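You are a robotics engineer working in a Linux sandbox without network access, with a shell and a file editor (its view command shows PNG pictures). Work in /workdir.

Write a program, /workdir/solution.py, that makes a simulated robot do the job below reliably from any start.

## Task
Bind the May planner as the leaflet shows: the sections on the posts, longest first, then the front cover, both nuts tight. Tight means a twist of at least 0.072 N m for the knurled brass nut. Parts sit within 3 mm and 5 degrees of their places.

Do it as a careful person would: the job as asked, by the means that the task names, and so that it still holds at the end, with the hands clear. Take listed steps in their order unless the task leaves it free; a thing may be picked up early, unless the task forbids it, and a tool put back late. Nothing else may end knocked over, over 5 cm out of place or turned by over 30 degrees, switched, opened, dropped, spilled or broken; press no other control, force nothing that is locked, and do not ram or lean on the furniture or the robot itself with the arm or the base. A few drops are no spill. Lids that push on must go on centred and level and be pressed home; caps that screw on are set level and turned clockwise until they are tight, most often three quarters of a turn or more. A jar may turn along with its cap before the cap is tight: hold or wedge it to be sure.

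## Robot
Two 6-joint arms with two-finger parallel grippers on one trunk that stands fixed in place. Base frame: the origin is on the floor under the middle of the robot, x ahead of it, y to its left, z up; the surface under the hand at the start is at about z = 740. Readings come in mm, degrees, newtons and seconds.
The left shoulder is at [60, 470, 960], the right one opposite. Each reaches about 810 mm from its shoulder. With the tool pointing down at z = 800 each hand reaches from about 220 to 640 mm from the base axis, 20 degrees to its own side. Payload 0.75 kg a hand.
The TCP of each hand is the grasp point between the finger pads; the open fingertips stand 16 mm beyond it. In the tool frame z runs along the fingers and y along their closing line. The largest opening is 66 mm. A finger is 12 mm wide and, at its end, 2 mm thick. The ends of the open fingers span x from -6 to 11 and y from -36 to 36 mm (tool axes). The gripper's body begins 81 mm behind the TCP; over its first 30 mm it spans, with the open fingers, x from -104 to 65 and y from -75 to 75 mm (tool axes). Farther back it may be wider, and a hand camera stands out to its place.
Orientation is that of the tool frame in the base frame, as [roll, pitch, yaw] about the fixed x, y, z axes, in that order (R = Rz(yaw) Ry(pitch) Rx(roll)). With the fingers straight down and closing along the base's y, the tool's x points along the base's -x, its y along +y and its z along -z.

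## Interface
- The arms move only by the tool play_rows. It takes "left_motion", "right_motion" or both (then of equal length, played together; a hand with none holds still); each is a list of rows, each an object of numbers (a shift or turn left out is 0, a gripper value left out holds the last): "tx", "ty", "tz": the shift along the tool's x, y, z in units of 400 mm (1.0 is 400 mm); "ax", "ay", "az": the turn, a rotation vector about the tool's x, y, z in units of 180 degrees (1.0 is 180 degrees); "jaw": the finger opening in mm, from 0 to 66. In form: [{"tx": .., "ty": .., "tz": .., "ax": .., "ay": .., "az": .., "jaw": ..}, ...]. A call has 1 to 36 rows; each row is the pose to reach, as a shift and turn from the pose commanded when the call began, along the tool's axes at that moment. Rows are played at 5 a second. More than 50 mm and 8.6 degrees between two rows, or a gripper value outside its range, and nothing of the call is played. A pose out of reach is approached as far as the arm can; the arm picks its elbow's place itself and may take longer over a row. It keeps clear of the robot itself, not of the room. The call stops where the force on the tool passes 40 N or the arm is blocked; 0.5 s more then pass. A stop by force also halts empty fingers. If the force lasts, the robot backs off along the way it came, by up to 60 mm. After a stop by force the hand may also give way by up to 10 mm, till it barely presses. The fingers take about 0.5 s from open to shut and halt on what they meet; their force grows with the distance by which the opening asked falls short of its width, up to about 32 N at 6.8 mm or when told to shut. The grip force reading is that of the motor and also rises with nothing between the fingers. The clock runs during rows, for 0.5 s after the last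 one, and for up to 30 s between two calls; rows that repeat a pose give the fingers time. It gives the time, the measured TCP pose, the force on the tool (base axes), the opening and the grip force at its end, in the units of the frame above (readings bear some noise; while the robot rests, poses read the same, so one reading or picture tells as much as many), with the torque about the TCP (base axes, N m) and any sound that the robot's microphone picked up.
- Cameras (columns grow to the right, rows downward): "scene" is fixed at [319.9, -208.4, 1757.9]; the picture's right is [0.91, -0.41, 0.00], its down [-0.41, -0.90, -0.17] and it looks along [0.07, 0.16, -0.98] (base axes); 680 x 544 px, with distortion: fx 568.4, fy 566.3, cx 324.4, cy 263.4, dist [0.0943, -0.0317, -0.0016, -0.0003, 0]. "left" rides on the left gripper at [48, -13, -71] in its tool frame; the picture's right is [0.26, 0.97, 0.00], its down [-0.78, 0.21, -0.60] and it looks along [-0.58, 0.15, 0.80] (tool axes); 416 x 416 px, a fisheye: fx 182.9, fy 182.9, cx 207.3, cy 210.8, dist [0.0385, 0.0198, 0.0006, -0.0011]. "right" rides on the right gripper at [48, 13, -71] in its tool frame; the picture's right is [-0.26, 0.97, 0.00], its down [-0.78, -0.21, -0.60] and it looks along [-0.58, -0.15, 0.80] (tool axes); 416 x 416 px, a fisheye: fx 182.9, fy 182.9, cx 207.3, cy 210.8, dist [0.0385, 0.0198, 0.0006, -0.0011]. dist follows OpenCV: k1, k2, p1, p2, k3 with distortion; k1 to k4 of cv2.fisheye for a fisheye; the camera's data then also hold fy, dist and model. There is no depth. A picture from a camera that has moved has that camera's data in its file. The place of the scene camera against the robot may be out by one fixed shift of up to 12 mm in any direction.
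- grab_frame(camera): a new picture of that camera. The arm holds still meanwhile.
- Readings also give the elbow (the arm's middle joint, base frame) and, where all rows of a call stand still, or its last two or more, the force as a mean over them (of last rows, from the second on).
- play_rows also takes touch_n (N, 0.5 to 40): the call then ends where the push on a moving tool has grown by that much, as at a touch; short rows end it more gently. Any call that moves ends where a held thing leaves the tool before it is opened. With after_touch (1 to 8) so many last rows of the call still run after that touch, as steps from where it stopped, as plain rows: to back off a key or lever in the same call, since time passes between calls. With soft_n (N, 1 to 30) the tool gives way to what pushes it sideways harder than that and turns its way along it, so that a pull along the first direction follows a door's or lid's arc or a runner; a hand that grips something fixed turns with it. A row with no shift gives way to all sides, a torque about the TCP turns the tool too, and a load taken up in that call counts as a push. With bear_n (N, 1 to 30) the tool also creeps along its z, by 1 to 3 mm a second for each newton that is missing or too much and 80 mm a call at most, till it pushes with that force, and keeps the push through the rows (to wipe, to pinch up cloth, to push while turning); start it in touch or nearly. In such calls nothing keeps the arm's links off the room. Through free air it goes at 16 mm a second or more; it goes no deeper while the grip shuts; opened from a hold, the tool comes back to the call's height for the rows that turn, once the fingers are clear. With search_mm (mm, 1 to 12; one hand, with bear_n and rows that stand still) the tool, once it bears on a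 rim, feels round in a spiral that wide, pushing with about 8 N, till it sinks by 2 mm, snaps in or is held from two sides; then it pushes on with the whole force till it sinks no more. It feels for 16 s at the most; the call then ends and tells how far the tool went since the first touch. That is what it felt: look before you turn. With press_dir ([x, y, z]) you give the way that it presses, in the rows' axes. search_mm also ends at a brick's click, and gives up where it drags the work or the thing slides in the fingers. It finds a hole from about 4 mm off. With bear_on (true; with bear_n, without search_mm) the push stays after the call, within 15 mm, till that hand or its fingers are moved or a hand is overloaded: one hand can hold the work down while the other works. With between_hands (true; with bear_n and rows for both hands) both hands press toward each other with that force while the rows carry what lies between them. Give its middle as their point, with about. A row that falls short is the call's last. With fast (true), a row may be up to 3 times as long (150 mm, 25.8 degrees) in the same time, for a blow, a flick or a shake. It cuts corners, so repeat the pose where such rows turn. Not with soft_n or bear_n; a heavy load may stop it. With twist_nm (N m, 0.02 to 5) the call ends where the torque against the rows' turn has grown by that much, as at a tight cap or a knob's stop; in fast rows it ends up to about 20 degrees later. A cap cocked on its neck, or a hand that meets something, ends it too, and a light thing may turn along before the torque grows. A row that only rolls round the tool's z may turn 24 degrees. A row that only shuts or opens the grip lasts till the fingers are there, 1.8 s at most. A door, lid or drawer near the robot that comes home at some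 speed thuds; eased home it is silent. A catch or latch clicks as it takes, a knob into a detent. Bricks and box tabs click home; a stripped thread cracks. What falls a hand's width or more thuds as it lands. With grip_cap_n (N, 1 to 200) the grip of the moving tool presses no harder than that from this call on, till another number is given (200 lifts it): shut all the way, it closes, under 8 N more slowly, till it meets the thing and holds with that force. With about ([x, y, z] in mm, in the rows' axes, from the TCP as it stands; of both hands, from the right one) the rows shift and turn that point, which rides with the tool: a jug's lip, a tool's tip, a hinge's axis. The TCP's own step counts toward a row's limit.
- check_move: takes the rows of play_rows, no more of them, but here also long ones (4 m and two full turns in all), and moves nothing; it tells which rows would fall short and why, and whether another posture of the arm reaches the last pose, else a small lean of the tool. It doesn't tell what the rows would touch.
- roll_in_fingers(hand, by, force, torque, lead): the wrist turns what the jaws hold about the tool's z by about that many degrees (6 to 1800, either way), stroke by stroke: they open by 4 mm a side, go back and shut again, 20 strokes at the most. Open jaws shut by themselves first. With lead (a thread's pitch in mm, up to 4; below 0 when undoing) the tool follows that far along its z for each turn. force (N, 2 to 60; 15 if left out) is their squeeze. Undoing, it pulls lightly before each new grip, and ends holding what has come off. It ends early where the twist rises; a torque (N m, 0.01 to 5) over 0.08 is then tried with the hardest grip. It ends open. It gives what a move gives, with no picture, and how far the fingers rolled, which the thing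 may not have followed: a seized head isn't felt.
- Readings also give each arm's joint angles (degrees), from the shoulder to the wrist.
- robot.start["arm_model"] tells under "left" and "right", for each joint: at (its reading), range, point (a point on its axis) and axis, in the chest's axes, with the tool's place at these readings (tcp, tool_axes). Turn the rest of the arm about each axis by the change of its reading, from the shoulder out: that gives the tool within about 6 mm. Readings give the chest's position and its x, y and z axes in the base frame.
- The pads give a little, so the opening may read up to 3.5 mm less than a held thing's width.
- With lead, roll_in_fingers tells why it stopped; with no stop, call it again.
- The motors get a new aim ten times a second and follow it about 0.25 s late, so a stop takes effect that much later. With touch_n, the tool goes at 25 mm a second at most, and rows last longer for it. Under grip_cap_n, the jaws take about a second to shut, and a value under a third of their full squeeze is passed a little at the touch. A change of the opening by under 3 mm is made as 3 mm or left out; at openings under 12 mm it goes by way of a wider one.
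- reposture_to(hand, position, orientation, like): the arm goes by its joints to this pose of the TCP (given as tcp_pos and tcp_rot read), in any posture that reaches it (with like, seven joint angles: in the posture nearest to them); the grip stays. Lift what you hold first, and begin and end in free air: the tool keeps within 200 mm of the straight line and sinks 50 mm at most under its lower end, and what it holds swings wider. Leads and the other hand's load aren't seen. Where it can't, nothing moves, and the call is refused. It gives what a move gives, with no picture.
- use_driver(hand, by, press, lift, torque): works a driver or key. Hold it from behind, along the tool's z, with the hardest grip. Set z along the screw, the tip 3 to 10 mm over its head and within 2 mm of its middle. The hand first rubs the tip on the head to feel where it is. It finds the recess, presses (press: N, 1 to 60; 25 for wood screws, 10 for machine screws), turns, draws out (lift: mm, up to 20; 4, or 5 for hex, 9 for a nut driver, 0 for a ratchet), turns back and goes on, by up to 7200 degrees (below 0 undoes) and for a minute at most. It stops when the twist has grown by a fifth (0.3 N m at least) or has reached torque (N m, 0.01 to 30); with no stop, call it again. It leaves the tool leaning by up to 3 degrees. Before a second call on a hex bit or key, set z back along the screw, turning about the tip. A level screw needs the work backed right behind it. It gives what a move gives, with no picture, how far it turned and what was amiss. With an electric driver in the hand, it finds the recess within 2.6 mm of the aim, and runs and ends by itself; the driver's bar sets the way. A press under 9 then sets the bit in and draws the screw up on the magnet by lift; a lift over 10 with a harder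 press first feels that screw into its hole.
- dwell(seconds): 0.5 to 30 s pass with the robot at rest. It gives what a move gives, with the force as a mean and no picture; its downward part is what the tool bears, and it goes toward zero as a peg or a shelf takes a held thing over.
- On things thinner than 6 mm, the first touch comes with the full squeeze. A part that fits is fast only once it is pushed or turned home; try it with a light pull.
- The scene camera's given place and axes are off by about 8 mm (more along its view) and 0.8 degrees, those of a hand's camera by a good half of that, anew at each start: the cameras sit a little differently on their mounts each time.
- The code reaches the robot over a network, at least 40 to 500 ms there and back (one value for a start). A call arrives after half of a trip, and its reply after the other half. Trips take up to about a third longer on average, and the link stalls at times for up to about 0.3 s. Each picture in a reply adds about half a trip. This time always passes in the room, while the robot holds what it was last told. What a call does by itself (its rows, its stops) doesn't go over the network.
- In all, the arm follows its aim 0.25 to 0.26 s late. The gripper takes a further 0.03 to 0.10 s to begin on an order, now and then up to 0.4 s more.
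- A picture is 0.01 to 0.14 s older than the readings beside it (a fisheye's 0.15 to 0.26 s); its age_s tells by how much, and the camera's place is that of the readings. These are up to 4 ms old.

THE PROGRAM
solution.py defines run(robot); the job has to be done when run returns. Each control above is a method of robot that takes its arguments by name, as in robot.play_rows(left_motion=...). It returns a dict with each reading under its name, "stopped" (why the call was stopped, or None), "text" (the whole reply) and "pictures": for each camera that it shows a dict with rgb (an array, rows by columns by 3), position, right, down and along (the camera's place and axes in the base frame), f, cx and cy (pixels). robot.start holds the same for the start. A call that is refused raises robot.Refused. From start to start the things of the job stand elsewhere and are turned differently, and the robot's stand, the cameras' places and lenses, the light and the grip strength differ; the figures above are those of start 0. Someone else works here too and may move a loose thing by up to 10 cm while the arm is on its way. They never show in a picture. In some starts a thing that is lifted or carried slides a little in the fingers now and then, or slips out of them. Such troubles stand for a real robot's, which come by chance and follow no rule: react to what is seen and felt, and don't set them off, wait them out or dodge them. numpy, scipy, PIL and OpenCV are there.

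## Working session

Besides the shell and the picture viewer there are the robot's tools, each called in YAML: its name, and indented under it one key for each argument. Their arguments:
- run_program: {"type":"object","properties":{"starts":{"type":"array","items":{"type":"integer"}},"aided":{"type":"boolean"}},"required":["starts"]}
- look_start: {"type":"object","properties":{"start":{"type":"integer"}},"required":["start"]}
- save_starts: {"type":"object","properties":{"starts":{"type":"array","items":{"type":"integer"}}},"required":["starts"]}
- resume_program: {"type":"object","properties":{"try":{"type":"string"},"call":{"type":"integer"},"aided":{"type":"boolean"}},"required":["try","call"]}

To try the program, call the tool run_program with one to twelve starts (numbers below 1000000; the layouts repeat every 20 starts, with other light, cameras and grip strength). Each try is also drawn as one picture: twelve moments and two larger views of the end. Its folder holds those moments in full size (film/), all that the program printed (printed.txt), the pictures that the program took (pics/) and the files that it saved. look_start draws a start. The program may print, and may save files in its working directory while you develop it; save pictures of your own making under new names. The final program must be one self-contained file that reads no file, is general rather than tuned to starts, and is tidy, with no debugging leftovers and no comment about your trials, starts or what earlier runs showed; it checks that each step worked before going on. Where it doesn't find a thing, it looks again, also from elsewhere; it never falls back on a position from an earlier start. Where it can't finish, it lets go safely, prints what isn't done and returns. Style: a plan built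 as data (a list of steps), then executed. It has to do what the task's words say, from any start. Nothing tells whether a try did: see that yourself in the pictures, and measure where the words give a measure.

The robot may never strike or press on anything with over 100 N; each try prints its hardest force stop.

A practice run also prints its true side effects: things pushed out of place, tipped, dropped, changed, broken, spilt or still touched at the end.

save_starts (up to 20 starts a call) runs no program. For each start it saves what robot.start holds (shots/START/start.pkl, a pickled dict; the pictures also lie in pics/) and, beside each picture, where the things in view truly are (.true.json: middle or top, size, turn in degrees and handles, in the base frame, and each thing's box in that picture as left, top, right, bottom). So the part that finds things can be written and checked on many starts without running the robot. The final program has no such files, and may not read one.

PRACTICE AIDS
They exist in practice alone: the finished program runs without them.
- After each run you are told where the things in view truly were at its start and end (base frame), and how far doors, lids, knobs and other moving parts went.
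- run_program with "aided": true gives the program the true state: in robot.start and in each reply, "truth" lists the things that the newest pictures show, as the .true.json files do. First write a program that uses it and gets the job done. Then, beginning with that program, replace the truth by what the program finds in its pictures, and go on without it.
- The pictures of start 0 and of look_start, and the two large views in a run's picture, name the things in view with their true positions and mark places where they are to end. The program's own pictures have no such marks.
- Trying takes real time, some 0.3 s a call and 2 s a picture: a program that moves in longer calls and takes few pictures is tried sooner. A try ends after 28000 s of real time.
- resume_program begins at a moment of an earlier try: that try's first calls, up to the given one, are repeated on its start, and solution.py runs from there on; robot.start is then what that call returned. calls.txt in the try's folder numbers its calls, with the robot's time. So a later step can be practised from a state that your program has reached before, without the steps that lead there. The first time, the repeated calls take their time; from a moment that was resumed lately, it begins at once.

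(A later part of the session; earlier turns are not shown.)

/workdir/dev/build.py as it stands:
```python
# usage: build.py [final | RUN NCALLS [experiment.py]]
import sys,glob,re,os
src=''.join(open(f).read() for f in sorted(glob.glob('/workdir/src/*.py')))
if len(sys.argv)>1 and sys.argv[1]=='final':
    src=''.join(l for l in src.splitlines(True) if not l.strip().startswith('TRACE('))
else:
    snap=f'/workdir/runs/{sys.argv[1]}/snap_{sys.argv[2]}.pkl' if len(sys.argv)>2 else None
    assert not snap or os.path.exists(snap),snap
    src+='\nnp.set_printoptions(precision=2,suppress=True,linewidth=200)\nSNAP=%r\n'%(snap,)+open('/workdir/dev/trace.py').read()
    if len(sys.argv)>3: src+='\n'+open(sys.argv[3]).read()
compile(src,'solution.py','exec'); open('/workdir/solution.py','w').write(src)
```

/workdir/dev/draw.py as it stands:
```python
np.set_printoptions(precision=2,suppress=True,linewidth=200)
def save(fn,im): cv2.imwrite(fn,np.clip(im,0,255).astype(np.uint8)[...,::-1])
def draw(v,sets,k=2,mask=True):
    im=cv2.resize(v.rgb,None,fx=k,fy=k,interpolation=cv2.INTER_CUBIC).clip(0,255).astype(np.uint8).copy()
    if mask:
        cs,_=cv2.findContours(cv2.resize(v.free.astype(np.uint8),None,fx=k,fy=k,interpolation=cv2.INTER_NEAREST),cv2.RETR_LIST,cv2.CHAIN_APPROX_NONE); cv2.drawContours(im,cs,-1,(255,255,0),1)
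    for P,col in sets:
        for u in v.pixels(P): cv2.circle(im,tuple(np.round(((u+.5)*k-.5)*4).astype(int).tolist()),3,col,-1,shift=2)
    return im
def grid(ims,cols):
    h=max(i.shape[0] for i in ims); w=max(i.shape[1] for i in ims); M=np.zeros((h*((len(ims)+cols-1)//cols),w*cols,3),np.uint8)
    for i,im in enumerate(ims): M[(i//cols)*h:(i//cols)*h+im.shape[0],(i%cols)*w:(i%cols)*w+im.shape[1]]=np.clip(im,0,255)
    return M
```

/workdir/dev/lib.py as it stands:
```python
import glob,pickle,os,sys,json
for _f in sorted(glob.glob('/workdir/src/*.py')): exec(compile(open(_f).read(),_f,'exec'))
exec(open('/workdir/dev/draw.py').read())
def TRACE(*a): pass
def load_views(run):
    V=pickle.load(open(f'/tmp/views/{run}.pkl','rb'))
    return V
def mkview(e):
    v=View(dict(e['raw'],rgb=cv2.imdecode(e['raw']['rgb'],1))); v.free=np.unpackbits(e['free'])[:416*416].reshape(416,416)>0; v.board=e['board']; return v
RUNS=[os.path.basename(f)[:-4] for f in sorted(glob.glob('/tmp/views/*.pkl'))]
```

```bash
cd /workdir; python dev/build.py; cat dev/trace.py
```

```text
import pickle, os, time, traceback
DBG=open(os.environ.get('DBG','dbg.txt'),'w'); SHOTS=[] if os.environ.get('DBG') else __import__('collections').deque(maxlen=0); STATE={'calls':0,'pics':0}
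def P(*a):
    print(f"[{STATE['calls']}/{STATE['pics']}]",*a,file=DBG); DBG.flush()
def delta(A,B,pivot=(0,0,0)): return six(inv(A@pose(pivot))@B@pose(pivot))
def TRACE(tag,*a):
    if tag=='track':
        arm,view,fit,edges,hid=a; t0=inv(view.board)@inv(arm.mount); t1=inv(fit.T)@inv(arm.mount)
        P(tag,arm.side,f'{fit.used}/{fit.seen} {fit.rms:.2f} at',t1[:3,3].round(0),'inn',np.r_[t1[:3,3]-t0[:3,3],turn_of(t1@inv(t0))].round(1),'sig',fit.sigma[:3].round(1))
        e=edges.moved(fit.T); SHOTS.append((tag,STATE['pics'],view,e.point[view.visible(e.point,hid)]))
    elif tag in('leaf','held','seated','nutfit'):
        arm,view,fit,edges,hid,guess=a
        P(tag,arm.side,f'{fit.used}/{fit.seen} {fit.rms:.2f} inn',delta(guess,fit.T,(0,-51,0) if tag!='nutfit' else (0,0,0)).round(1),'sig',fit.sigma.round(1))
        e=edges.moved(fit.T); SHOTS.append((tag,STATE['pics'],view,e.point[view.visible(e.point,hid)]))
    elif tag=='head':
        if os.environ.get('V'): P(tag,f'{a[0].used}/{a[0].seen}',six(a[1]).round(0),a[2])
    elif tag=='miss':
        arm,A,B=a; P(tag,(A[:3,3]-B[:3,3]).round(1),turn_of(A@inv(B)).round(1),'z %.1f'%A[2,3],'F',arm.force)
    elif tag=='lower':
        arm,miss,yaw,push,lag=a; P('  low',miss.round(1),'yaw %.2f push %.1f lag %.1f'%(yaw,push,lag))
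    elif tag=='holes': P(tag,a[0].round(1).ravel(),'push %.1f'%a[1])
    elif tag=='step': P(tag,*a); snap(); STATE['done']+=1
    elif tag=='board': P(tag,six(a[0]).round(1))
    elif tag=='mount': P(tag,a[0].side,a[1].used,'%.2f'%a[1].rms,inv(a[1].T)[:3,3])
    elif tag=='slide': P(tag,*[f'{arm.read[:3,3].round(1)} F{arm.force.round(0)} '+(str(a[1][arm].round(1)) if len(a)>1 else '') for arm in a[0].arms])
    elif tag=='grip': P(tag,a[0].jaw,six(inv(a[1])).round(1))
    else: P(tag,*a)

class Packer(pickle.Pickler):
    def persistent_id(s,o):
        if isinstance(o,Recorder): return 'robot'
        if isinstance(o,type) and globals().get(o.__name__) is o and o.__name__[0].isupper() and o.__name__ not in('Rotation','ConvexHull'): return o.__name__
class Unpacker(pickle.Unpickler):
    def persistent_load(s,k): return STATE['robot'] if k=='robot' else globals()[k]
def snap():
    with open(STATE.get('dir','.')+f"/snap_{STATE['calls']}.pkl",'wb') as f:
        Packer(f).dump((STATE['done'],STATE['calls'],STATE['pics'],STATE['job'].__dict__))
_init=Job.__init__
def _keep(self,robot):
    STATE['job']=self; _init(self,robot)
    if STATE.get('snap'):
        done,STATE['calls'],STATE['pics'],d=Unpacker(open(STATE['snap'],'rb')).load()
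        for old,new in zip(d['arms'],self.arms):
            for k,v in new.__dict__.items(): old.__dict__.setdefault(k,v)
        for n,old in d['leaves'].items():
            for k,v in self.leaves[n].__dict__.items():
                if k!='T': setattr(old,k,v)
        d['board'].edges=self.board.edges
        self.__dict__.update(d); STATE['done']=done; del PLAN[:done]
        if globals().get('experiment'): PLAN[:]=[('experiment',experiment)]; globals()['ATTEMPTS']=1
Job.__init__=_keep
class Recorder:
    def __init__(s,robot,past=(),snap=None):
        s.robot=robot; s.past=list(past); s.log=[]
        if s.past: _,kw,s.start=s.past.pop(0); snap=kw.get('snap')
        elif snap: s.start=load_log(os.path.dirname(snap)+'/log.pkl')[0][2]
        else: s.start=robot.start
        STATE.update(snap=snap,robot=s,done=0)
        s.log.append(('start',{'snap':snap},pack(s.start))); s.Refused=getattr(robot,'Refused',RuntimeError)
    def __getattr__(s,name):
        def call(**kw):
            if s.past:
                n,_,r=s.past.pop(0)
                if n!=name: raise SystemExit(f'replay diverged: {n} vs {name}')
            elif s.robot is None: raise SystemExit('replay over')
            else: r=getattr(s.robot,name)(**kw)
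            STATE['calls']+=1; STATE['pics']+=name=='grab_frame'
            s.log.append((name,kw,pack(r)))
            for l in r['text'].split('\n'):
                if any(w in l for w in('sound','heard','micro')): P('SOUND',l)
            return r
        return call
    def dump(s): pickle.dump(s.log,open('log.pkl','wb'))
def pack(r):
    r=dict(r); r['pictures']={c:dict(p,rgb=cv2.imencode('.png',p['rgb'])[1]) for c,p in r.get('pictures',{}).items() if c!='scene'}; return r
def load_log(fn):
    L=pickle.load(open(fn,'rb'))
    for n,kw,r in L:
        for p in r['pictures'].values(): p['rgb']=cv2.imdecode(p['rgb'],1)
    return L
_run=run
def run(robot):
    rec=Recorder(robot,snap=SNAP)
    try: _run(rec); snap()
    except Exception: P(traceback.format_exc()); print(traceback.format_exc()[-400:])
    finally: rec.dump()
```

run_program:
  starts: [32,33,34,35,36,37,39,20,23,26,27,29]

```text
start 32: the program ran to its end; ended at 1368 s after 817 calls; force stops 2, the hardest at 41 N; side effects: none; picture: runs/023_start32/film.png
truly, at the start (base frame, mm): blue planner section middle [398.0, 230.0, 760.0], turned -90.0 degrees; purple planner section middle [313.0, -280.0, 760.0], turned -90.0 degrees; orange planner section middle [483.0, -280.0, 760.0], turned -90.0 degrees; yellow planner section middle [568.0, 230.0, 760.0], turned -90.0 degrees; green planner section middle [313.0, 230.0, 760.0], turned -90.0 degrees; red planner section middle [568.0, -280.0, 760.0], turned -90.0 degrees; pink planner section middle [397.0, -280.0, 760.0], turned -90.0 degrees; planner front cover middle [482.0, 230.0, 759.0], turned -90.0 degrees; knurled brass nut middle [388.0, 91.0, 755.0], turned 75.0 degrees; knurled brass nut middle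 [380.0, -65.0, 755.0], turned 90.0 degrees; binding board middle [440.0, -25.0, 752.0], turned -90.0 degrees; planner back board middle [490.0, -25.0, 781.0], turned -90.0 degrees
truly, at the end (base frame, mm): blue planner section middle [488.0, -22.0, 766.0], turned -90.0 degrees; purple planner section middle [487.0, -16.0, 770.0], turned -90.0 degrees; orange planner section middle [488.0, -10.0, 774.0], turned -90.0 degrees; yellow planner section middle [488.0, -4.0, 778.0], turned -90.0 degrees; green planner section middle [488.0, 2.0, 782.0], turned -90.0 degrees; red planner section middle [488.0, 8.0, 786.0], turned -90.0 degrees; pink planner section middle [488.0, 14.0, 790.0], turned -90.0 degrees; planner front cover middle [488.0, 20.0, 793.0], turned -91.0 degrees; knurled brass nut middle [506.0, 61.0, 801.0], turned 44.0 degrees; knurled brass nut middle [506.0, -13.0, 801.0], turned 60.0 degrees; planner back board middle [488.0, -25.0, 781.0], turned -90.0 degrees; binding board middle [438.0, -25.0, 752.0], turned -90.0 degrees; ink pad block middle [560.0, 722.0, 752.0], turned -90.0 degrees
Trying to bring the posts within upright reach: stopped in row 12 (left hand): the force on the tool passed its limit at 40 N (the readings are from after the stop); the commanded pose is now the measured one
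Trying to slide the board back to its place: stopped in row 12 (right hand): the force on the tool passed its limit at 41 N (the readings are from after the stop); the commanded pose is now the measured one
The planner is bound.

start 33: the program ran to its end; ended at 1581 s after 968 calls; force stops 0; side effects: none; picture: runs/023_start33/film.png
truly, at the start (base frame, mm): blue planner section middle [398.0, 230.0, 760.0], turned -90.0 degrees; purple planner section middle [313.0, -280.0, 760.0], turned -90.0 degrees; orange planner section middle [483.0, -280.0, 760.0], turned -90.0 degrees; yellow planner section middle [568.0, 230.0, 760.0], turned -90.0 degrees; green planner section middle [313.0, 230.0, 760.0], turned -90.0 degrees; red planner section middle [567.0, -280.0, 760.0], turned -90.0 degrees; pink planner section middle [397.0, -280.0, 760.0], turned -90.0 degrees; planner front cover middle [482.0, 230.0, 759.0], turned -90.0 degrees; knurled brass nut middle [380.0, 15.0, 755.0], turned 90.0 degrees; knurled brass nut middle [380.0, -65.0, 755.0], turned 90.0 degrees; binding board middle [440.0, -25.0, 752.0], turned -90.0 degrees; planner back board middle [490.0, -25.0, 781.0], turned -90.0 degrees; binding leaflet middle [781.0, -63.0, 873.0], turned -88.0 degrees
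truly, at the end (base frame, mm): blue planner section middle [485.0, -23.0, 766.0], turned -90.0 degrees; purple planner section middle [486.0, -17.0, 770.0], turned -90.0 degrees; orange planner section middle [485.0, -11.0, 774.0], turned -90.0 degrees; yellow planner section middle [486.0, -5.0, 778.0], turned -90.0 degrees; green planner section middle [486.0, 1.0, 782.0], turned -90.0 degrees; red planner section middle [486.0, 7.0, 786.0], turned -90.0 degrees; pink planner section middle [485.0, 14.0, 790.0], turned -90.0 degrees; planner front cover middle [485.0, 20.0, 793.0], turned -90.0 degrees; knurled brass nut middle [504.0, 61.0, 801.0], turned 84.0 degrees; knurled brass nut middle [503.0, -13.0, 801.0], turned 67.0 degrees; planner back board middle [485.0, -24.0, 781.0], turned -90.0 degrees; binding board middle [435.0, -25.0, 752.0], turned -90.0 degrees; ink pad block middle [560.0, 722.0, 752.0], turned -90.0 degrees
Trying to put the red section on the posts: stopped in row 29 (right hand): the held thing left the tool; the commanded pose is now the measured one
Trying to put the red section on the posts: the fingers missed the red section
Trying to put the red section on the posts: the fingers missed the red section
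Trying to put the red section on the posts: the fingers missed the red section
Trying to screw the first nut tight: stopped in row 3 (left hand): the held thing left the tool; the commanded pose is now the measured one
Trying to screw the second nut tight: the nut has shifted in the fingers
The planner is bound.

start 34: the program ran to its end; ended at 1440 s after 766 calls; force stops 0; side effects: none; picture: runs/023_start34/film.png
truly, at the start (base frame, mm): blue planner section middle [397.0, 230.0, 760.0], turned -90.0 degrees; purple planner section middle [313.0, -280.0, 760.0], turned -90.0 degrees; orange planner section middle [483.0, -280.0, 760.0], turned -90.0 degrees; yellow planner section middle [567.0, 230.0, 760.0], turned -90.0 degrees; green planner section middle [312.0, 230.0, 760.0], turned -90.0 degrees; red planner section middle [568.0, -280.0, 760.0], turned -90.0 degrees; pink planner section middle [398.0, -280.0, 760.0], turned -90.0 degrees; planner front cover middle [482.0, 230.0, 759.0], turned -90.0 degrees; knurled brass nut middle [380.0, 15.0, 755.0], turned 90.0 degrees; knurled brass nut middle [383.0, -53.0, 755.0], turned 71.0 degrees; binding board middle [440.0, -25.0, 752.0], turned -90.0 degrees; planner back board middle [490.0, -25.0, 781.0], turned -90.0 degrees
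truly, at the end (base frame, mm): blue planner section middle [486.0, -23.0, 766.0], turned -90.0 degrees; purple planner section middle [486.0, -17.0, 770.0], turned -90.0 degrees; orange planner section middle [486.0, -11.0, 774.0], turned -90.0 degrees; yellow planner section middle [486.0, -5.0, 778.0], turned -90.0 degrees; green planner section middle [486.0, 1.0, 782.0], turned -90.0 degrees; red planner section middle [486.0, 7.0, 786.0], turned -90.0 degrees; pink planner section middle [486.0, 13.0, 790.0], turned -90.0 degrees; planner front cover middle [486.0, 20.0, 793.0], turned -91.0 degrees; knurled brass nut middle [504.0, 61.0, 801.0], turned 60.0 degrees; knurled brass nut middle [504.0, -13.0, 801.0], turned 38.0 degrees; planner back board middle [486.0, -25.0, 781.0], turned -90.0 degrees; binding board middle [436.0, -26.0, 752.0], turned -90.0 degrees; ink pad block middle [560.0, 722.0, 752.0], turned -90.0 degrees
Trying to screw the second nut tight: the nut isn't where it was
The planner is bound.

start 35: the program ran to its end; ended at 1269 s after 763 calls; force stops 0; side effects: none; picture: runs/023_start35/film.png
truly, at the start (base frame, mm): blue planner section middle [448.0, 230.0, 760.0], turned -90.0 degrees; purple planner section middle [363.0, -280.0, 760.0], turned -90.0 degrees; orange planner section middle [533.0, -280.0, 760.0], turned -90.0 degrees; yellow planner section middle [618.0, 230.0, 760.0], turned -90.0 degrees; green planner section middle [363.0, 230.0, 760.0], turned -90.0 degrees; red planner section middle [618.0, -280.0, 760.0], turned -90.0 degrees; pink planner section middle [448.0, -280.0, 760.0], turned -90.0 degrees; planner front cover middle [532.0, 230.0, 759.0], turned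 -90.0 degrees; knurled brass nut middle [444.0, 44.0, 755.0], turned 29.0 degrees; knurled brass nut middle [430.0, -65.0, 755.0], turned 90.0 degrees; binding board middle [490.0, -25.0, 752.0], turned -90.0 degrees; planner back board middle [540.0, -25.0, 781.0], turned -90.0 degrees
truly, at the end (base frame, mm): blue planner section middle [447.0, 79.0, 766.0], turned -90.0 degrees; purple planner section middle [446.0, 84.0, 770.0], turned -90.0 degrees; orange planner section middle [446.0, 90.0, 774.0], turned -90.0 degrees; yellow planner section middle [446.0, 96.0, 778.0], turned -90.0 degrees; green planner section middle [446.0, 102.0, 782.0], turned -90.0 degrees; red planner section middle [446.0, 108.0, 786.0], turned -90.0 degrees; pink planner section middle [446.0, 114.0, 790.0], turned -90.0 degrees; planner front cover middle [446.0, 120.0, 793.0], turned -90.0 degrees; knurled brass nut middle [355.0, 152.0, 756.0], turned 0.0 degrees; knurled brass nut middle [465.0, 162.0, 801.0], turned 69.0 degrees; ink pad block middle [610.0, 722.0, 752.0], turned -90.0 degrees; planner back board middle [446.0, 76.0, 781.0], turned -90.0 degrees; binding board middle [397.0, 76.0, 752.0], turned -90.0 degrees
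Trying to put the orange section on the posts: stopped in row 1 (right hand): the held thing left the tool; the commanded pose is now the measured one
Trying to screw the second nut tight: stopped in row 7 (left hand): the held thing left the tool; the commanded pose is now the measured one
Trying to screw the second nut tight: the fingers missed the nut
Trying to screw the second nut tight: the fingers missed the nut
Trying to screw the second nut tight: the fingers missed the nut
Trying to screw the second nut tight: the fingers missed the nut
Trying to screw the second nut tight: the fingers missed the nut
Not done: screw the second nut tight; slide the board back to its place

start 36: the program ran to its end; ended at 1063 s after 567 calls; force stops 0; side effects: none; picture: runs/023_start36/film.png
truly, at the start (base frame, mm): blue planner section middle [398.0, 180.0, 760.0], turned -90.0 degrees; purple planner section middle [313.0, -330.0, 760.0], turned -90.0 degrees; orange planner section middle [483.0, -330.0, 760.0], turned -90.0 degrees; yellow planner section middle [568.0, 180.0, 760.0], turned -90.0 degrees; green planner section middle [313.0, 180.0, 760.0], turned -90.0 degrees; red planner section middle [568.0, -330.0, 760.0], turned -90.0 degrees; pink planner section middle [398.0, -330.0, 760.0], turned -90.0 degrees; planner front cover middle [482.0, 180.0, 759.0], turned -90.0 degrees; knurled brass nut middle [395.0, 32.0, 755.0], turned -134.0 degrees; knurled brass nut middle [380.0, -115.0, 755.0], turned 90.0 degrees; binding board middle [440.0, -75.0, 752.0], turned -90.0 degrees; planner back board middle [490.0, -75.0, 781.0], turned -90.0 degrees
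truly, at the end (base frame, mm): blue planner section middle [447.0, -37.0, 766.0], turned -90.0 degrees; purple planner section middle [447.0, -31.0, 770.0], turned -90.0 degrees; orange planner section middle [447.0, -25.0, 774.0], turned -90.0 degrees; yellow planner section middle [448.0, -20.0, 778.0], turned -90.0 degrees; green planner section middle [448.0, -13.0, 782.0], turned -90.0 degrees; red planner section middle [448.0, -7.0, 786.0], turned -90.0 degrees; pink planner section middle [448.0, -1.0, 790.0], turned -90.0 degrees; planner front cover middle [411.0, 3.0, 774.0], turned -90.0 degrees; knurled brass nut middle [353.0, 67.0, 755.0], turned -134.0 degrees; knurled brass nut middle [337.0, -79.0, 755.0], turned 90.0 degrees; planner back board middle [447.0, -40.0, 781.0], turned -90.0 degrees; ink pad block middle [560.0, 672.0, 752.0], turned -90.0 degrees; binding board middle [397.0, -40.0, 752.0], turned -90.0 degrees
Trying to put the pink section on the posts: stopped in row 17 (right hand): the held thing left the tool; the commanded pose is now the measured one
Trying to put the front cover on the posts: stopped in row 23 (left hand): the held thing left the tool; the commanded pose is now the measured one
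Trying to put the front cover on the posts: the front cover isn't to be seen
Trying to put the front cover on the posts: the front cover isn't to be seen
Trying to put the front cover on the posts: the front cover isn't to be seen
Trying to put the front cover on the posts: the front cover isn't to be seen
Trying to put the front cover on the posts: the front cover isn't to be seen
Not done: put the front cover on the posts; bring the posts within upright reach; screw the first nut tight; screw the second nut tight; slide the board back to its place

start 37: the program ran to its end; ended at 911 s after 525 calls; force stops 0; side effects: none; picture: runs/023_start37/film.png
truly, at the start (base frame, mm): blue planner section middle [397.0, 180.0, 760.0], turned -90.0 degrees; purple planner section middle [313.0, -330.0, 760.0], turned -90.0 degrees; orange planner section middle [483.0, -330.0, 760.0], turned -90.0 degrees; yellow planner section middle [567.0, 180.0, 760.0], turned -90.0 degrees; green planner section middle [312.0, 180.0, 760.0], turned -90.0 degrees; red planner section middle [568.0, -330.0, 760.0], turned -90.0 degrees; pink planner section middle [398.0, -330.0, 760.0], turned -90.0 degrees; planner front cover middle [482.0, 180.0, 759.0], turned -90.0 degrees; knurled brass nut middle [380.0, -35.0, 755.0], turned 90.0 degrees; knurled brass nut middle [380.0, -115.0, 755.0], turned 90.0 degrees; binding board middle [440.0, -75.0, 752.0], turned -90.0 degrees; planner back board middle [490.0, -75.0, 781.0], turned -90.0 degrees
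truly, at the end (base frame, mm): blue planner section middle [448.0, -36.0, 766.0], turned -90.0 degrees; purple planner section middle [447.0, -29.0, 770.0], turned -90.0 degrees; orange planner section middle [448.0, -23.0, 774.0], turned -90.0 degrees; yellow planner section middle [447.0, -18.0, 778.0], turned -90.0 degrees; green planner section middle [447.0, -12.0, 782.0], turned -90.0 degrees; red planner section middle [447.0, -5.0, 786.0], turned -90.0 degrees; pink planner section middle [353.0, -292.0, 760.0], turned -90.0 degrees; planner front cover middle [442.0, 217.0, 759.0], turned -90.0 degrees; knurled brass nut middle [338.0, 3.0, 755.0], turned 90.0 degrees; knurled brass nut middle [337.0, -77.0, 755.0], turned 90.0 degrees; ink pad block middle [560.0, 672.0, 752.0], turned -90.0 degrees; planner back board middle [447.0, -37.0, 781.0], turned -90.0 degrees; binding board middle [398.0, -37.0, 752.0], turned -90.0 degrees
Trying to put the pink section on the posts: the pink section isn't to be seen
Trying to put the pink section on the posts: the pink section isn't to be seen
Trying to put the pink section on the posts: the pink section isn't to be seen
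Trying to put the pink section on the posts: the pink section isn't to be seen
Trying to put the pink section on the posts: the pink section isn't to be seen
Trying to put the pink section on the posts: the pink section isn't to be seen
Not done: put the pink section on the posts; put the front cover on the posts; bring the posts within upright reach; screw the first nut tight; screw the second nut tight; slide the board back to its place

start 39: the program ran to its end; ended at 1411 s after 707 calls; force stops 0; side effects: none; picture: runs/023_start39/film.png
truly, at the start (base frame, mm): blue planner section middle [398.0, 230.0, 760.0], turned -90.0 degrees; purple planner section middle [313.0, -280.0, 760.0], turned -90.0 degrees; orange planner section middle [483.0, -280.0, 760.0], turned -90.0 degrees; yellow planner section middle [568.0, 230.0, 760.0], turned -90.0 degrees; green planner section middle [313.0, 230.0, 760.0], turned -90.0 degrees; red planner section middle [568.0, -280.0, 760.0], turned -90.0 degrees; pink planner section middle [398.0, -280.0, 760.0], turned -90.0 degrees; planner front cover middle [482.0, 230.0, 759.0], turned -90.0 degrees; knurled brass nut middle [400.0, 26.0, 755.0], turned -167.0 degrees; knurled brass nut middle [380.0, -65.0, 755.0], turned 90.0 degrees; binding board middle [440.0, -25.0, 752.0], turned -90.0 degrees; planner back board middle [490.0, -25.0, 781.0], turned -90.0 degrees
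truly, at the end (base frame, mm): blue planner section middle [485.0, -24.0, 766.0], turned -90.0 degrees; purple planner section middle [485.0, -18.0, 770.0], turned -90.0 degrees; orange planner section middle [486.0, -12.0, 774.0], turned -90.0 degrees; yellow planner section middle [486.0, -6.0, 778.0], turned -90.0 degrees; green planner section middle [486.0, 0.0, 782.0], turned -91.0 degrees; red planner section middle [486.0, 6.0, 786.0], turned -91.0 degrees; pink planner section middle [485.0, 12.0, 790.0], turned -91.0 degrees; planner front cover middle [486.0, 18.0, 793.0], turned -91.0 degrees; knurled brass nut middle [504.0, 60.0, 801.0], turned 172.0 degrees; knurled brass nut middle [504.0, -14.0, 801.0], turned 63.0 degrees; planner back board middle [486.0, -26.0, 781.0], turned -90.0 degrees; binding board middle [436.0, -26.0, 752.0], turned -90.0 degrees; ink pad block middle [560.0, 722.0, 752.0], turned -90.0 degrees
The planner is bound.

start 20: the program ran to its end; ended at 1246 s after 732 calls; force stops 0; side effects: none; picture: runs/023_start20/film.png
truly, at the start (base frame, mm): blue planner section middle [398.0, 230.0, 760.0], turned -90.0 degrees; purple planner section middle [313.0, -280.0, 760.0], turned -90.0 degrees; orange planner section middle [483.0, -280.0, 760.0], turned -90.0 degrees; yellow planner section middle [568.0, 230.0, 760.0], turned -90.0 degrees; green planner section middle [313.0, 230.0, 760.0], turned -90.0 degrees; red planner section middle [567.0, -280.0, 760.0], turned -90.0 degrees; pink planner section middle [397.0, -280.0, 760.0], turned -90.0 degrees; planner front cover middle [482.0, 230.0, 759.0], turned -90.0 degrees; knurled brass nut middle [380.0, 15.0, 755.0], turned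 90.0 degrees; knurled brass nut middle [380.0, -65.0, 755.0], turned 90.0 degrees; binding board middle [440.0, -25.0, 752.0], turned -90.0 degrees; planner back board middle [490.0, -25.0, 781.0], turned -90.0 degrees
truly, at the end (base frame, mm): blue planner section middle [489.0, -22.0, 766.0], turned -90.0 degrees; purple planner section middle [489.0, -16.0, 770.0], turned -90.0 degrees; orange planner section middle [489.0, -10.0, 774.0], turned -90.0 degrees; yellow planner section middle [489.0, -4.0, 778.0], turned -90.0 degrees; green planner section middle [489.0, 2.0, 782.0], turned -90.0 degrees; red planner section middle [489.0, 8.0, 786.0], turned -90.0 degrees; pink planner section middle [488.0, 14.0, 790.0], turned -90.0 degrees; planner front cover middle [488.0, 21.0, 793.0], turned -90.0 degrees; knurled brass nut middle [507.0, 62.0, 801.0], turned 58.0 degrees; knurled brass nut middle [507.0, -12.0, 801.0], turned 63.0 degrees; planner back board middle [489.0, -24.0, 781.0], turned -90.0 degrees; binding board middle [439.0, -25.0, 752.0], turned -90.0 degrees; ink pad block middle [560.0, 722.0, 752.0], turned -90.0 degrees
The planner is bound.

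start 23: the program ran to its end; ended at 1598 s after 820 calls; force stops 0; side effects: none; picture: runs/023_start23/film.png
truly, at the start (base frame, mm): blue planner section middle [448.0, 230.0, 760.0], turned -90.0 degrees; purple planner section middle [363.0, -280.0, 760.0], turned -90.0 degrees; orange planner section middle [533.0, -280.0, 760.0], turned -90.0 degrees; yellow planner section middle [618.0, 230.0, 760.0], turned -90.0 degrees; green planner section middle [363.0, 230.0, 760.0], turned -90.0 degrees; red planner section middle [618.0, -280.0, 760.0], turned -90.0 degrees; pink planner section middle [448.0, -280.0, 760.0], turned -90.0 degrees; planner front cover middle [532.0, 230.0, 759.0], turned -90.0 degrees; knurled brass nut middle [431.0, 42.0, 755.0], turned -111.0 degrees; knurled brass nut middle [444.0, -56.0, 755.0], turned -104.0 degrees; binding board middle [490.0, -25.0, 752.0], turned -90.0 degrees; planner back board middle [540.0, -25.0, 781.0], turned -90.0 degrees
truly, at the end (base frame, mm): blue planner section middle [530.0, -22.0, 766.0], turned -91.0 degrees; purple planner section middle [530.0, -16.0, 770.0], turned -91.0 degrees; orange planner section middle [530.0, -10.0, 774.0], turned -91.0 degrees; yellow planner section middle [530.0, -4.0, 778.0], turned -91.0 degrees; green planner section middle [530.0, 2.0, 782.0], turned -91.0 degrees; red planner section middle [530.0, 8.0, 786.0], turned -91.0 degrees; pink planner section middle [530.0, 15.0, 790.0], turned -91.0 degrees; planner front cover middle [530.0, 21.0, 793.0], turned -91.0 degrees; knurled brass nut middle [549.0, 62.0, 801.0], turned -133.0 degrees; planner back board middle [530.0, -24.0, 781.0], turned -91.0 degrees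; binding board middle [480.0, -23.0, 752.0], turned -91.0 degrees; ink pad block middle [610.0, 722.0, 752.0], turned -90.0 degrees
The planner is bound.

start 26: the program ran to its end; ended at 1294 s after 807 calls; force stops 0; side effects: none; picture: runs/023_start26/film.png
truly, at the start (base frame, mm): blue planner section middle [398.0, 230.0, 760.0], turned -90.0 degrees; purple planner section middle [313.0, -280.0, 760.0], turned -90.0 degrees; orange planner section middle [483.0, -280.0, 760.0], turned -90.0 degrees; yellow planner section middle [568.0, 230.0, 760.0], turned -90.0 degrees; green planner section middle [313.0, 230.0, 760.0], turned -90.0 degrees; red planner section middle [568.0, -280.0, 760.0], turned -90.0 degrees; pink planner section middle [397.0, -280.0, 760.0], turned -90.0 degrees; planner front cover middle [482.0, 230.0, 759.0], turned -90.0 degrees; knurled brass nut middle [384.0, 100.0, 755.0], turned -88.0 degrees; knurled brass nut middle [380.0, -65.0, 755.0], turned 90.0 degrees; binding board middle [440.0, -25.0, 752.0], turned -90.0 degrees; planner back board middle [490.0, -25.0, 781.0], turned -90.0 degrees
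truly, at the end (base frame, mm): blue planner section middle [488.0, -26.0, 766.0], turned -90.0 degrees; purple planner section middle [488.0, -20.0, 770.0], turned -90.0 degrees; orange planner section middle [488.0, -14.0, 774.0], turned -90.0 degrees; yellow planner section middle [488.0, -8.0, 778.0], turned -90.0 degrees; green planner section middle [488.0, -1.0, 782.0], turned -90.0 degrees; red planner section middle [488.0, 5.0, 786.0], turned -90.0 degrees; pink planner section middle [488.0, 11.0, 790.0], turned -90.0 degrees; planner front cover middle [487.0, 17.0, 793.0], turned -91.0 degrees; knurled brass nut middle [506.0, -16.0, 801.0], turned -112.0 degrees; knurled brass nut middle [506.0, 58.0, 801.0], turned 61.0 degrees; planner back board middle [488.0, -28.0, 781.0], turned -90.0 degrees; binding board middle [438.0, -29.0, 752.0], turned -90.0 degrees; ink pad block middle [560.0, 722.0, 752.0], turned -90.0 degrees
Trying to screw the first nut tight: stopped in row 3 (left hand): the held thing left the tool; the commanded pose is now the measured one
The planner is bound.

start 27: the program ran to its end; ended at 1183 s after 698 calls; force stops 0; side effects: none; picture: runs/023_start27/film.png
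truly, at the start (base frame, mm): blue planner section middle [448.0, 180.0, 760.0], turned -90.0 degrees; purple planner section middle [363.0, -330.0, 760.0], turned -90.0 degrees; orange planner section middle [533.0, -330.0, 760.0], turned -90.0 degrees; yellow planner section middle [618.0, 180.0, 760.0], turned -90.0 degrees; green planner section middle [363.0, 180.0, 760.0], turned -90.0 degrees; red planner section middle [618.0, -330.0, 760.0], turned -90.0 degrees; pink planner section middle [448.0, -330.0, 760.0], turned -90.0 degrees; planner front cover middle [532.0, 180.0, 759.0], turned -90.0 degrees; knurled brass nut middle [447.0, 49.0, 755.0], turned -145.0 degrees; knurled brass nut middle [430.0, -115.0, 755.0], turned 90.0 degrees; planner back board middle [540.0, -75.0, 781.0], turned -90.0 degrees; binding board middle [490.0, -75.0, 752.0], turned -90.0 degrees
truly, at the end (base frame, mm): blue planner section middle [530.0, -74.0, 766.0], turned -91.0 degrees; purple planner section middle [530.0, -68.0, 770.0], turned -91.0 degrees; orange planner section middle [530.0, -62.0, 774.0], turned -91.0 degrees; yellow planner section middle [531.0, -56.0, 778.0], turned -91.0 degrees; green planner section middle [531.0, -50.0, 782.0], turned -91.0 degrees; red planner section middle [531.0, -43.0, 786.0], turned -91.0 degrees; pink planner section middle [531.0, -37.0, 790.0], turned -91.0 degrees; planner front cover middle [531.0, -31.0, 793.0], turned -91.0 degrees; knurled brass nut middle [549.0, 10.0, 801.0], turned 177.0 degrees; knurled brass nut middle [548.0, -64.0, 801.0], turned 62.0 degrees; planner back board middle [530.0, -76.0, 781.0], turned -91.0 degrees; binding board middle [481.0, -75.0, 752.0], turned -91.0 degrees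; ink pad block middle [610.0, 672.0, 752.0], turned -90.0 degrees
The planner is bound.

start 29: the program ran to its end; ended at 1398 s after 815 calls; force stops 0; side effects: none; picture: runs/023_start29/film.png
truly, at the start (base frame, mm): blue planner section middle [398.0, 230.0, 760.0], turned -90.0 degrees; purple planner section middle [313.0, -280.0, 760.0], turned -90.0 degrees; orange planner section middle [483.0, -280.0, 760.0], turned -90.0 degrees; yellow planner section middle [568.0, 230.0, 760.0], turned -90.0 degrees; green planner section middle [313.0, 230.0, 760.0], turned -90.0 degrees; red planner section middle [567.0, -280.0, 760.0], turned -90.0 degrees; pink planner section middle [397.0, -280.0, 760.0], turned -90.0 degrees; planner front cover middle [482.0, 230.0, 759.0], turned -90.0 degrees; knurled brass nut middle [379.0, 38.0, 755.0], turned -129.0 degrees; knurled brass nut middle [380.0, -65.0, 755.0], turned 90.0 degrees; binding board middle [440.0, -25.0, 752.0], turned -90.0 degrees; planner back board middle [490.0, -25.0, 781.0], turned -90.0 degrees
truly, at the end (base frame, mm): blue planner section middle [487.0, -29.0, 766.0], turned -90.0 degrees; purple planner section middle [487.0, -23.0, 770.0], turned -90.0 degrees; orange planner section middle [487.0, -16.0, 774.0], turned -90.0 degrees; yellow planner section middle [486.0, -11.0, 778.0], turned -90.0 degrees; green planner section middle [487.0, -5.0, 782.0], turned -90.0 degrees; red planner section middle [486.0, 2.0, 786.0], turned -90.0 degrees; pink planner section middle [486.0, 8.0, 790.0], turned -90.0 degrees; planner front cover middle [486.0, 14.0, 793.0], turned -90.0 degrees; knurled brass nut middle [505.0, 55.0, 801.0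], turned -150.0 degrees; knurled brass nut middle [505.0, -19.0, 801.0], turned -24.0 degrees; planner back board middle [487.0, -31.0, 781.0], turned -90.0 degrees; binding board middle [437.0, -31.0, 752.0], turned -90.0 degrees; ink pad block middle [560.0, 722.0, 752.0], turned -90.0 degrees
The planner is bound.
```

```bash
cd /workdir; grep -H SETBACK runs/023_*/dbg.txt | cut -c1-200; cat dev/replay.py; ls runs/023_start37 runs/023_start37/film
```

```text
runs/023_start26/dbg.txt:[574/85] SETBACK stopped in row 3 (left hand): the held thing left the tool; the commanded pose is now the measured one
runs/023_start32/dbg.txt:[410/84] SETBACK stopped in row 12 (left hand): the force on the tool passed its limit at 40 N (the readings are from after the stop); the commanded pose is now the measured o
runs/023_start32/dbg.txt:[786/102] SETBACK stopped in row 12 (right hand): the force on the tool passed its limit at 41 N (the readings are from after the stop); the commanded pose is now the measured
runs/023_start33/dbg.txt:[281/56] SETBACK stopped in row 29 (right hand): the held thing left the tool; the commanded pose is now the measured one
runs/023_start33/dbg.txt:[306/63] SETBACK the fingers missed the red section
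runs/023_start33/dbg.txt:[339/72] SETBACK the fingers missed the red section
runs/023_start33/dbg.txt:[366/79] SETBACK the fingers missed the red section
runs/023_start33/dbg.txt:[692/117] SETBACK stopped in row 3 (left hand): the held thing left the tool; the commanded pose is now the measured one
runs/023_start33/dbg.txt:[770/126] SETBACK the nut has shifted in the fingers
runs/023_start34/dbg.txt:[581/92] SETBACK the nut isn't where it was
runs/023_start35/dbg.txt:[159/34] SETBACK stopped in row 1 (right hand): the held thing left the tool; the commanded pose is now the measured one
runs/023_start35/dbg.txt:[607/96] SETBACK stopped in row 7 (left hand): the held thing left the tool; the commanded pose is now the measured one
runs/023_start35/dbg.txt:[631/101] SETBACK the fingers missed the nut
runs/023_start35/dbg.txt:[658/107] SETBACK the fingers missed the nut
runs/023_start35/dbg.txt:[687/113] SETBACK the fingers missed the nut
runs/023_start35/dbg.txt:[720/119] SETBACK the fingers missed the nut
runs/023_start35/dbg.txt:[754/128] SETBACK the fingers missed the nut
runs/023_start36/dbg.txt:[306/61] SETBACK stopped in row 17 (right hand): the held thing left the tool; the commanded pose is now the measured one
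runs/023_start36/dbg.txt:[375/76] SETBACK stopped in row 23 (left hand): the held thing left the tool; the commanded pose is now the measured one
runs/023_start36/dbg.txt:[412/88] SETBACK the front cover isn't to be seen
runs/023_start36/dbg.txt:[449/100] SETBACK the front cover isn't to be seen
runs/023_start36/dbg.txt:[486/112] SETBACK the front cover isn't to be seen
runs/023_start36/dbg.txt:[523/124] SETBACK the front cover isn't to be seen
runs/023_start36/dbg.txt:[560/136] SETBACK the front cover isn't to be seen
runs/023_start37/dbg.txt:[333/70] SETBACK the pink section isn't to be seen
runs/023_start37/dbg.txt:[370/82] SETBACK the pink section isn't to be seen
runs/023_start37/dbg.txt:[407/94] SETBACK the pink section isn't to be seen
runs/023_start37/dbg.txt:[444/106] SETBACK the pink section isn't to be seen
runs/023_start37/dbg.txt:[481/118] SETBACK the pink section isn't to be seen
runs/023_start37/dbg.txt:[518/130] SETBACK the pink section isn't to be seen
# usage: replay.py RUN [pics cols scale]: replays offline with the run's own solution.py (env NEW=1: with src), writes /tmp/dbg.txt and /tmp/m.png
import os,sys; os.environ['DBG']='/tmp/dbg.txt'
def boot(name):
    if os.environ.get('NEW'):
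        exec(open('/workdir/dev/lib.py').read(),globals()); exec(compile(open('/workdir/dev/trace.py').read(),'trace','exec'),globals())
        if os.environ.get('EXP'): exec(open(os.environ['EXP']).read(),globals())
    else:
        exec(compile(open(f'/workdir/runs/{name}/solution.py').read(),'solution','exec'),globals()); exec(open('/workdir/dev/draw.py').read(),globals())
    np.set_printoptions(precision=2,suppress=True,linewidth=200)
def replay(name):
    os.makedirs('/tmp/snaps',exist_ok=True); STATE['dir']='/tmp/snaps'
    try: _run(Recorder(None,load_log(f'/workdir/runs/{name}/log.pkl'))); snap()
    except SystemExit as e: P(e)
def show(pics,cols=4,k=1,out='/tmp/m.png'):
    ims=[]
    for n in pics:
        sh=[s for s in SHOTS if s[1]==n]
        if not sh: continue
        im=draw(sh[0][2],[(s[3],(255,0,0) if s[0]=='track' else (0,0,255)) for s in sh],k,False); cv2.putText(im,str(n),(5,20),0,.7,(255,255,255),2); ims.append(im)
    save(out,grid(ims,cols))
if __name__=='__main__':
    if os.path.exists('/tmp/m.png'): os.remove('/tmp/m.png')
    boot(sys.argv[1]); replay(sys.argv[1])
    if len(sys.argv)>2: show(eval(sys.argv[2]),int(sys.argv[3]),int(sys.argv[4]))
runs/023_start37:
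calls.txt
dbg.txt
film
film.png
log.pkl
pics
printed.txt
snap_0.pkl
snap_132.pkl
snap_16.pkl
snap_175.pkl
snap_219.pkl
snap_256.pkl
snap_303.pkl
snap_33.pkl
snap_4.pkl
snap_525.pkl
snap_80.pkl
solution.py

runs/023_start37/film:
00_0s.png
01_38s.png
02_68s.png
03_104s.png
04_154s.png
05_218s.png
06_271s.png
07_382s.png
08_541s.png
09_705s.png
10_782s.png
11_911s.png
```

```bash
cd /workdir; grep -n -A40 "step put the pink" runs/023_start37/dbg.txt | cut -c1-170 | head -60; head -60 runs/023_start37/dbg.txt | grep -v slide | cut -c1-170
```

```text
324:[303/60] step put the pink section on the posts
325-[305/61] track left 140/156 0.16 at [ -1. 374. 173.] inn [-0.4  0.5  0.2 -0.1 -0.2  0. ] sig [0.4 0.2 0.2]
326-[308/62] track right 123/150 0.15 at [   2. -380.  174.] inn [ 0.2  0.5  0.1  0.  -0.   0.1] sig [0.4 0.2 0.2]
327-[308/62] tab 147 169.06068057428774
328-[308/62] tab 179 79.71812739456372
329-[308/62] tab 147 169.06736062007298
330-[308/62] tab 186 31.591202394342595
331-[311/63] track left 160/184 0.19 at [ -3. 180. 148.] inn [ 0.1 -1.   0.7  0.3  0.   0.3] sig [0.2 0.4 0.2]
332-[311/63] tab 136 2.426839507750787
333-[314/64] track right 133/156 0.17 at [  -6. -178.  145.] inn [-2.7  1.4  1.4 -0.5 -0.7  0.3] sig [0.3 0.4 0.1]
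334-[314/64] tab 139 168.7145009992407
335-[314/64] tab 174 34.25435494814346
336-[317/65] track left 108/112 0.26 at [-88. 296. 132.] inn [-0.3 -1.1  1.5 -0.2 -0.   0.5] sig [1.1 0.5 0.8]
337-[320/66] track right 85/108 0.16 at [ -86. -301.  135.] inn [-3.3 -0.7  1.6  0.3 -0.5  0.6] sig [1.1 0.5 0.7]
338-[320/66] tab 143 170.95387532738667
339-[320/66] tab 181 34.26063666110413
340-[323/67] track left 118/141 0.21 at [ 90. 303. 128.] inn [-0.3  1.9 -0.6 -0.3 -0.1  0. ] sig [0.3 0.3 0.3]
341-[326/68] track right 110/132 0.56 at [  91. -293.  127.] inn [-2.1  3.2 -0.  -0.7 -0.3 -0.1] sig [0.4 0.6 0.5]
342-[329/69] track left 96/114 0.10 at [ -0. 457. 150.] inn [-0.  -0.8 -1.2  0.1 -0.1  0.1] sig [1.4 0.3 0.4]
343-[332/70] track right 92/112 0.12 at [  -0. -458.  147.] inn [-0.2  2.7 -0.   0.3  0.   0.4] sig [1.4 0.4 0.5]
344-[332/70] tab 138 41.4038719910117
345-[333/70] SETBACK the pink section isn't to be seen
346-[340/72] track left 143/165 0.15 at [ -0. 376. 178.] inn [ 2.   6.2 -0.2 -0.1 -0.2  0.2] sig [0.6 0.3 0.2]
347-[340/72] track right 121/140 0.18 at [  -2. -378.  174.] inn [ 3.7  5.5  0.2 -0.1 -0.2  0.2] sig [0.7 0.3 0.2]
348-[340/72] board [396.4 -35.9 749.1   0.    0.   -0.1]
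349-[340/72] tab 146 169.46152383609316
350-[340/72] tab 179 82.01945508524396
351-[340/72] tab 146 169.44525231247212
352-[340/72] tab 179 76.00438368352489
353-[342/73] track left 147/162 0.15 at [  1. 374. 175.] inn [-0.4  0.1  0.  -0.  -0.1 -0. ] sig [0.4 0.2 0.2]
354-[345/74] track right 122/144 0.18 at [  -0. -376.  176.] inn [-0.2 -0.3  0.  -0.1 -0.1  0. ] sig [0.4 0.2 0.2]
355-[345/74] tab 143 164.98820865289179
356-[345/74] tab 187 31.473351173604453
357-[345/74] tab 143 165.3888695022071
358-[345/74] tab 187 31.548495799970105
359-[348/75] track left 154/169 0.15 at [ -1. 180. 148.] inn [ 0.2 -0.1  0.1 -0.  -0.   0. ] sig [0.2 0.3 0.1]
360-[348/75] tab 136 2.551685982511722
361-[351/76] track right 135/160 0.20 at [  -5. -177.  150.] inn [ 0.1 -0.  -0.3 -0.  -0.  -0.1] sig [0.3 0.3 0.1]
362-[351/76] tab 139 168.3567418265949
363-[351/76] tab 174 34.636587565256086
364-[354/77] track left 107/110 0.23 at [-88. 299. 133.] inn [ 0.1  0.   0.3  0.   0.1 -0. ] sig [0.8 0.4 0.6]
[0/0] step find the binding board
[4/2] track left 188/188 0.23 at [ 34. 417. 205.] inn [20.1  4.  12.6 -1.4  1.1 -0.6] sig [0.6 0.3 0.4]
[4/2] track right 150/168 0.18 at [  31. -332.  193.] inn [-21.2   2.2  -8.7  -3.5  -0.9   1.1] sig [0.5 0.4 0.3]
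[4/2] board [439.1 -71.7 747.    0.    0.    0.2]
[4/2] tab 196 -153.42484871898367
[4/2] tab 160 48.51468845745296
[4/2] tab 150 103.91593894596802
[4/2] tab 170 32.34422902460944
[4/2] tab 140 167.67205198317453
[4/2] tab 184 31.78807464055611
[4/2] tab 136 0.9285446848382501
[4/2] tab 140 167.67205198317453
[4/2] tab 184 31.78807464055611
[4/2] tab 185 -69.60015028390146
[4/2] step calibrate the cameras
[10/6] mount left 130 0.11 [ 55.95 -12.03 -76.53]
[10/6] mount right 130 0.09 [ 47.39  13.38 -68.14]
[13/8] track left 138/138 0.22 at [ -1. 374. 176.] inn [ 1.4 -7.9  2.5 -0.1 -0.3  0. ] sig [0.5 0.3 0.3]
[13/8] track right 78/85 0.17 at [  -3. -369.  179.] inn [-0.6 -5.7  4.7 -0.2  0.2  0.1] sig [0.6 0.6 0.7]
[13/8] track right 78/85 0.17 at [  -3. -368.  179.] inn [-0.6 -5.5  4.8 -0.3  0.3  0.1] sig [0.6 0.6 0.7]
[16/10] track left 175/177 0.24 at [ -0. 375. 217.] inn [ 1.4 -7.8  2.6 -0.2 -0.1 -0.2] sig [0.6 0.4 0.4]
[16/10] track right 114/132 0.11 at [   1. -372.  217.] inn [ 1.  -6.3  4.1 -0.3  0.3 -0.3] sig [0.6 0.6 0.7]
[16/10] board [438.5 -75.  749.1   0.    0.    0.1]
[16/10] tab 195 -151.24039981723604
[16/10] tab 150 108.23451759945426
[16/10] tab 161 47.29213416932516
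[16/10] tab 145 170.50218150647237
[16/10] tab 186 31.31476026661046
[16/10] tab 145 170.54124411278795
[16/10] tab 186 31.306989225680322
[16/10] tab 186 -70.24358789697406
[16/10] tab 170 38.72517429574109
[16/10] tab 170 38.72639991828282
[16/10] tab 138 0.732057330813166
[16/10] step bring the board within both hands' reach
[33/12] track left 135/139 0.21 at [ -1. 370. 177.] inn [-7.4 -4.3  0.8  0.6  0.2  0.7] sig [0.5 0.3 0.3]
[33/12] track right 104/116 0.22 at [  -2. -376.  176.] inn [-5.5 -3.9 -1.   0.6 -0.   1. ] sig [0.7 0.4 0.4]
[33/12] board [396.4 -35.9 749.1   0.    0.   -0.1]
[33/12] tab 194 -152.1034112372514
[33/12] tab 148 104.0358780102293
[33/12] tab 161 50.43173766017846
[33/12] tab 185 -70.33576902566152
[33/12] tab 140 168.8647881450469
[33/12] tab 142 169.56522712742708
[33/12] tab 140 168.87716291646112
[33/12] tab 142 169.53062580903165
[33/12] tab 170 40.95433760367904
[33/12] tab 170 40.949591523798304
[33/12] tab 139 0.9677815831612804
[33/12] step put the blue section on the posts
```

```bash
cd /workdir; ls runs/023_start37/pics | sed -n '1,6p;120,128p'; cat dev/views.py; cat dev/draw.py; python dev/replay.py 023_start37 "[12,62,64,66]" 2 2
```

```text
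000_left.json
000_left.png
000_right.json
000_right.png
000_scene.json
000_scene.png
326_right.png
328_right.json
328_right.png
331_right.json
331_right.png
342_right.json
342_right.png
347_left.json
347_left.png
# dumps the views of a run with their board poses: views.py RUN -> /tmp/views/RUN.pkl
import os,sys; name=sys.argv[1]; os.environ['DBG']=f'/tmp/views/{name}.txt'
exec(compile(open(f'/workdir/runs/{name}/solution.py').read(),'solution','exec'),globals())
SHOTS=__import__('collections').deque(maxlen=0); OUT={}; _T=TRACE; LAST={}
_vi=View.__init__
def vi(self,p): _vi(self,p); self.raw=dict(p,rgb=cv2.imencode('.png',p['rgb'])[1])
View.__init__=vi
def TRACE(tag,*a):
    _T(tag,*a)
    if tag in('track','leaf','held','seated','nutfit'):
        arm,view,fit=a[:3]; job=STATE['job']
        e=OUT.setdefault(STATE['pics'] if tag!='track' else STATE['pics'],{}) if False else OUT.setdefault(id(view.raw),dict(raw=view.raw,n=STATE['pics'],side=arm.side,free=np.packbits(view.free),fits=[],board=view.board,leaves={k:l.T for k,l in job.leaves.items()},stack=[l.name for l in job.stack],mount=arm.mount,jaw=arm.jaw,step=STATE['done']))
        e['fits'].append((tag,fit.T,fit.used,fit.seen,len(a[3])))
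        if tag=='track' and fit.used>=35 and fit.share>0.5: e['board']=fit.T
os.makedirs(f'/tmp/views/s_{name}',exist_ok=True); STATE['dir']=f'/tmp/views/s_{name}'
try: _run(Recorder(None,load_log(f'/workdir/runs/{name}/log.pkl')))
except SystemExit as e: print(e)
pickle.dump(list(OUT.values()),open(f'/tmp/views/{name}.pkl','wb'))
np.set_printoptions(precision=2,suppress=True,linewidth=200)
def save(fn,im): cv2.imwrite(fn,np.clip(im,0,255).astype(np.uint8)[...,::-1])
def draw(v,sets,k=2,mask=True):
    im=cv2.resize(v.rgb,None,fx=k,fy=k,interpolation=cv2.INTER_CUBIC).clip(0,255).astype(np.uint8).copy()
    if mask:
        cs,_=cv2.findContours(cv2.resize(v.free.astype(np.uint8),None,fx=k,fy=k,interpolation=cv2.INTER_NEAREST),cv2.RETR_LIST,cv2.CHAIN_APPROX_NONE); cv2.drawContours(im,cs,-1,(255,255,0),1)
    for P,col in sets:
        for u in v.pixels(P): cv2.circle(im,tuple(np.round(((u+.5)*k-.5)*4).astype(int).tolist()),3,col,-1,shift=2)
    return im
def grid(ims,cols):
    h=max(i.shape[0] for i in ims); w=max(i.shape[1] for i in ims); M=np.zeros((h*((len(ims)+cols-1)//cols),w*cols,3),np.uint8)
    for i,im in enumerate(ims): M[(i//cols)*h:(i//cols)*h+im.shape[0],(i%cols)*w:(i%cols)*w+im.shape[1]]=np.clip(im,0,255)
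    return M
Trying to put the pink section on the posts: the pink section isn't to be seen
Trying to put the pink section on the posts: the pink section isn't to be seen
Trying to put the pink section on the posts: the pink section isn't to be seen
Trying to put the pink section on the posts: the pink section isn't to be seen
Trying to put the pink section on the posts: the pink section isn't to be seen
Trying to put the pink section on the posts: the pink section isn't to be seen
Not done: put the pink section on the posts; put the front cover on the posts; bring the posts within upright reach; screw the first nut tight; screw the second nut tight; slide the board back to its place
```

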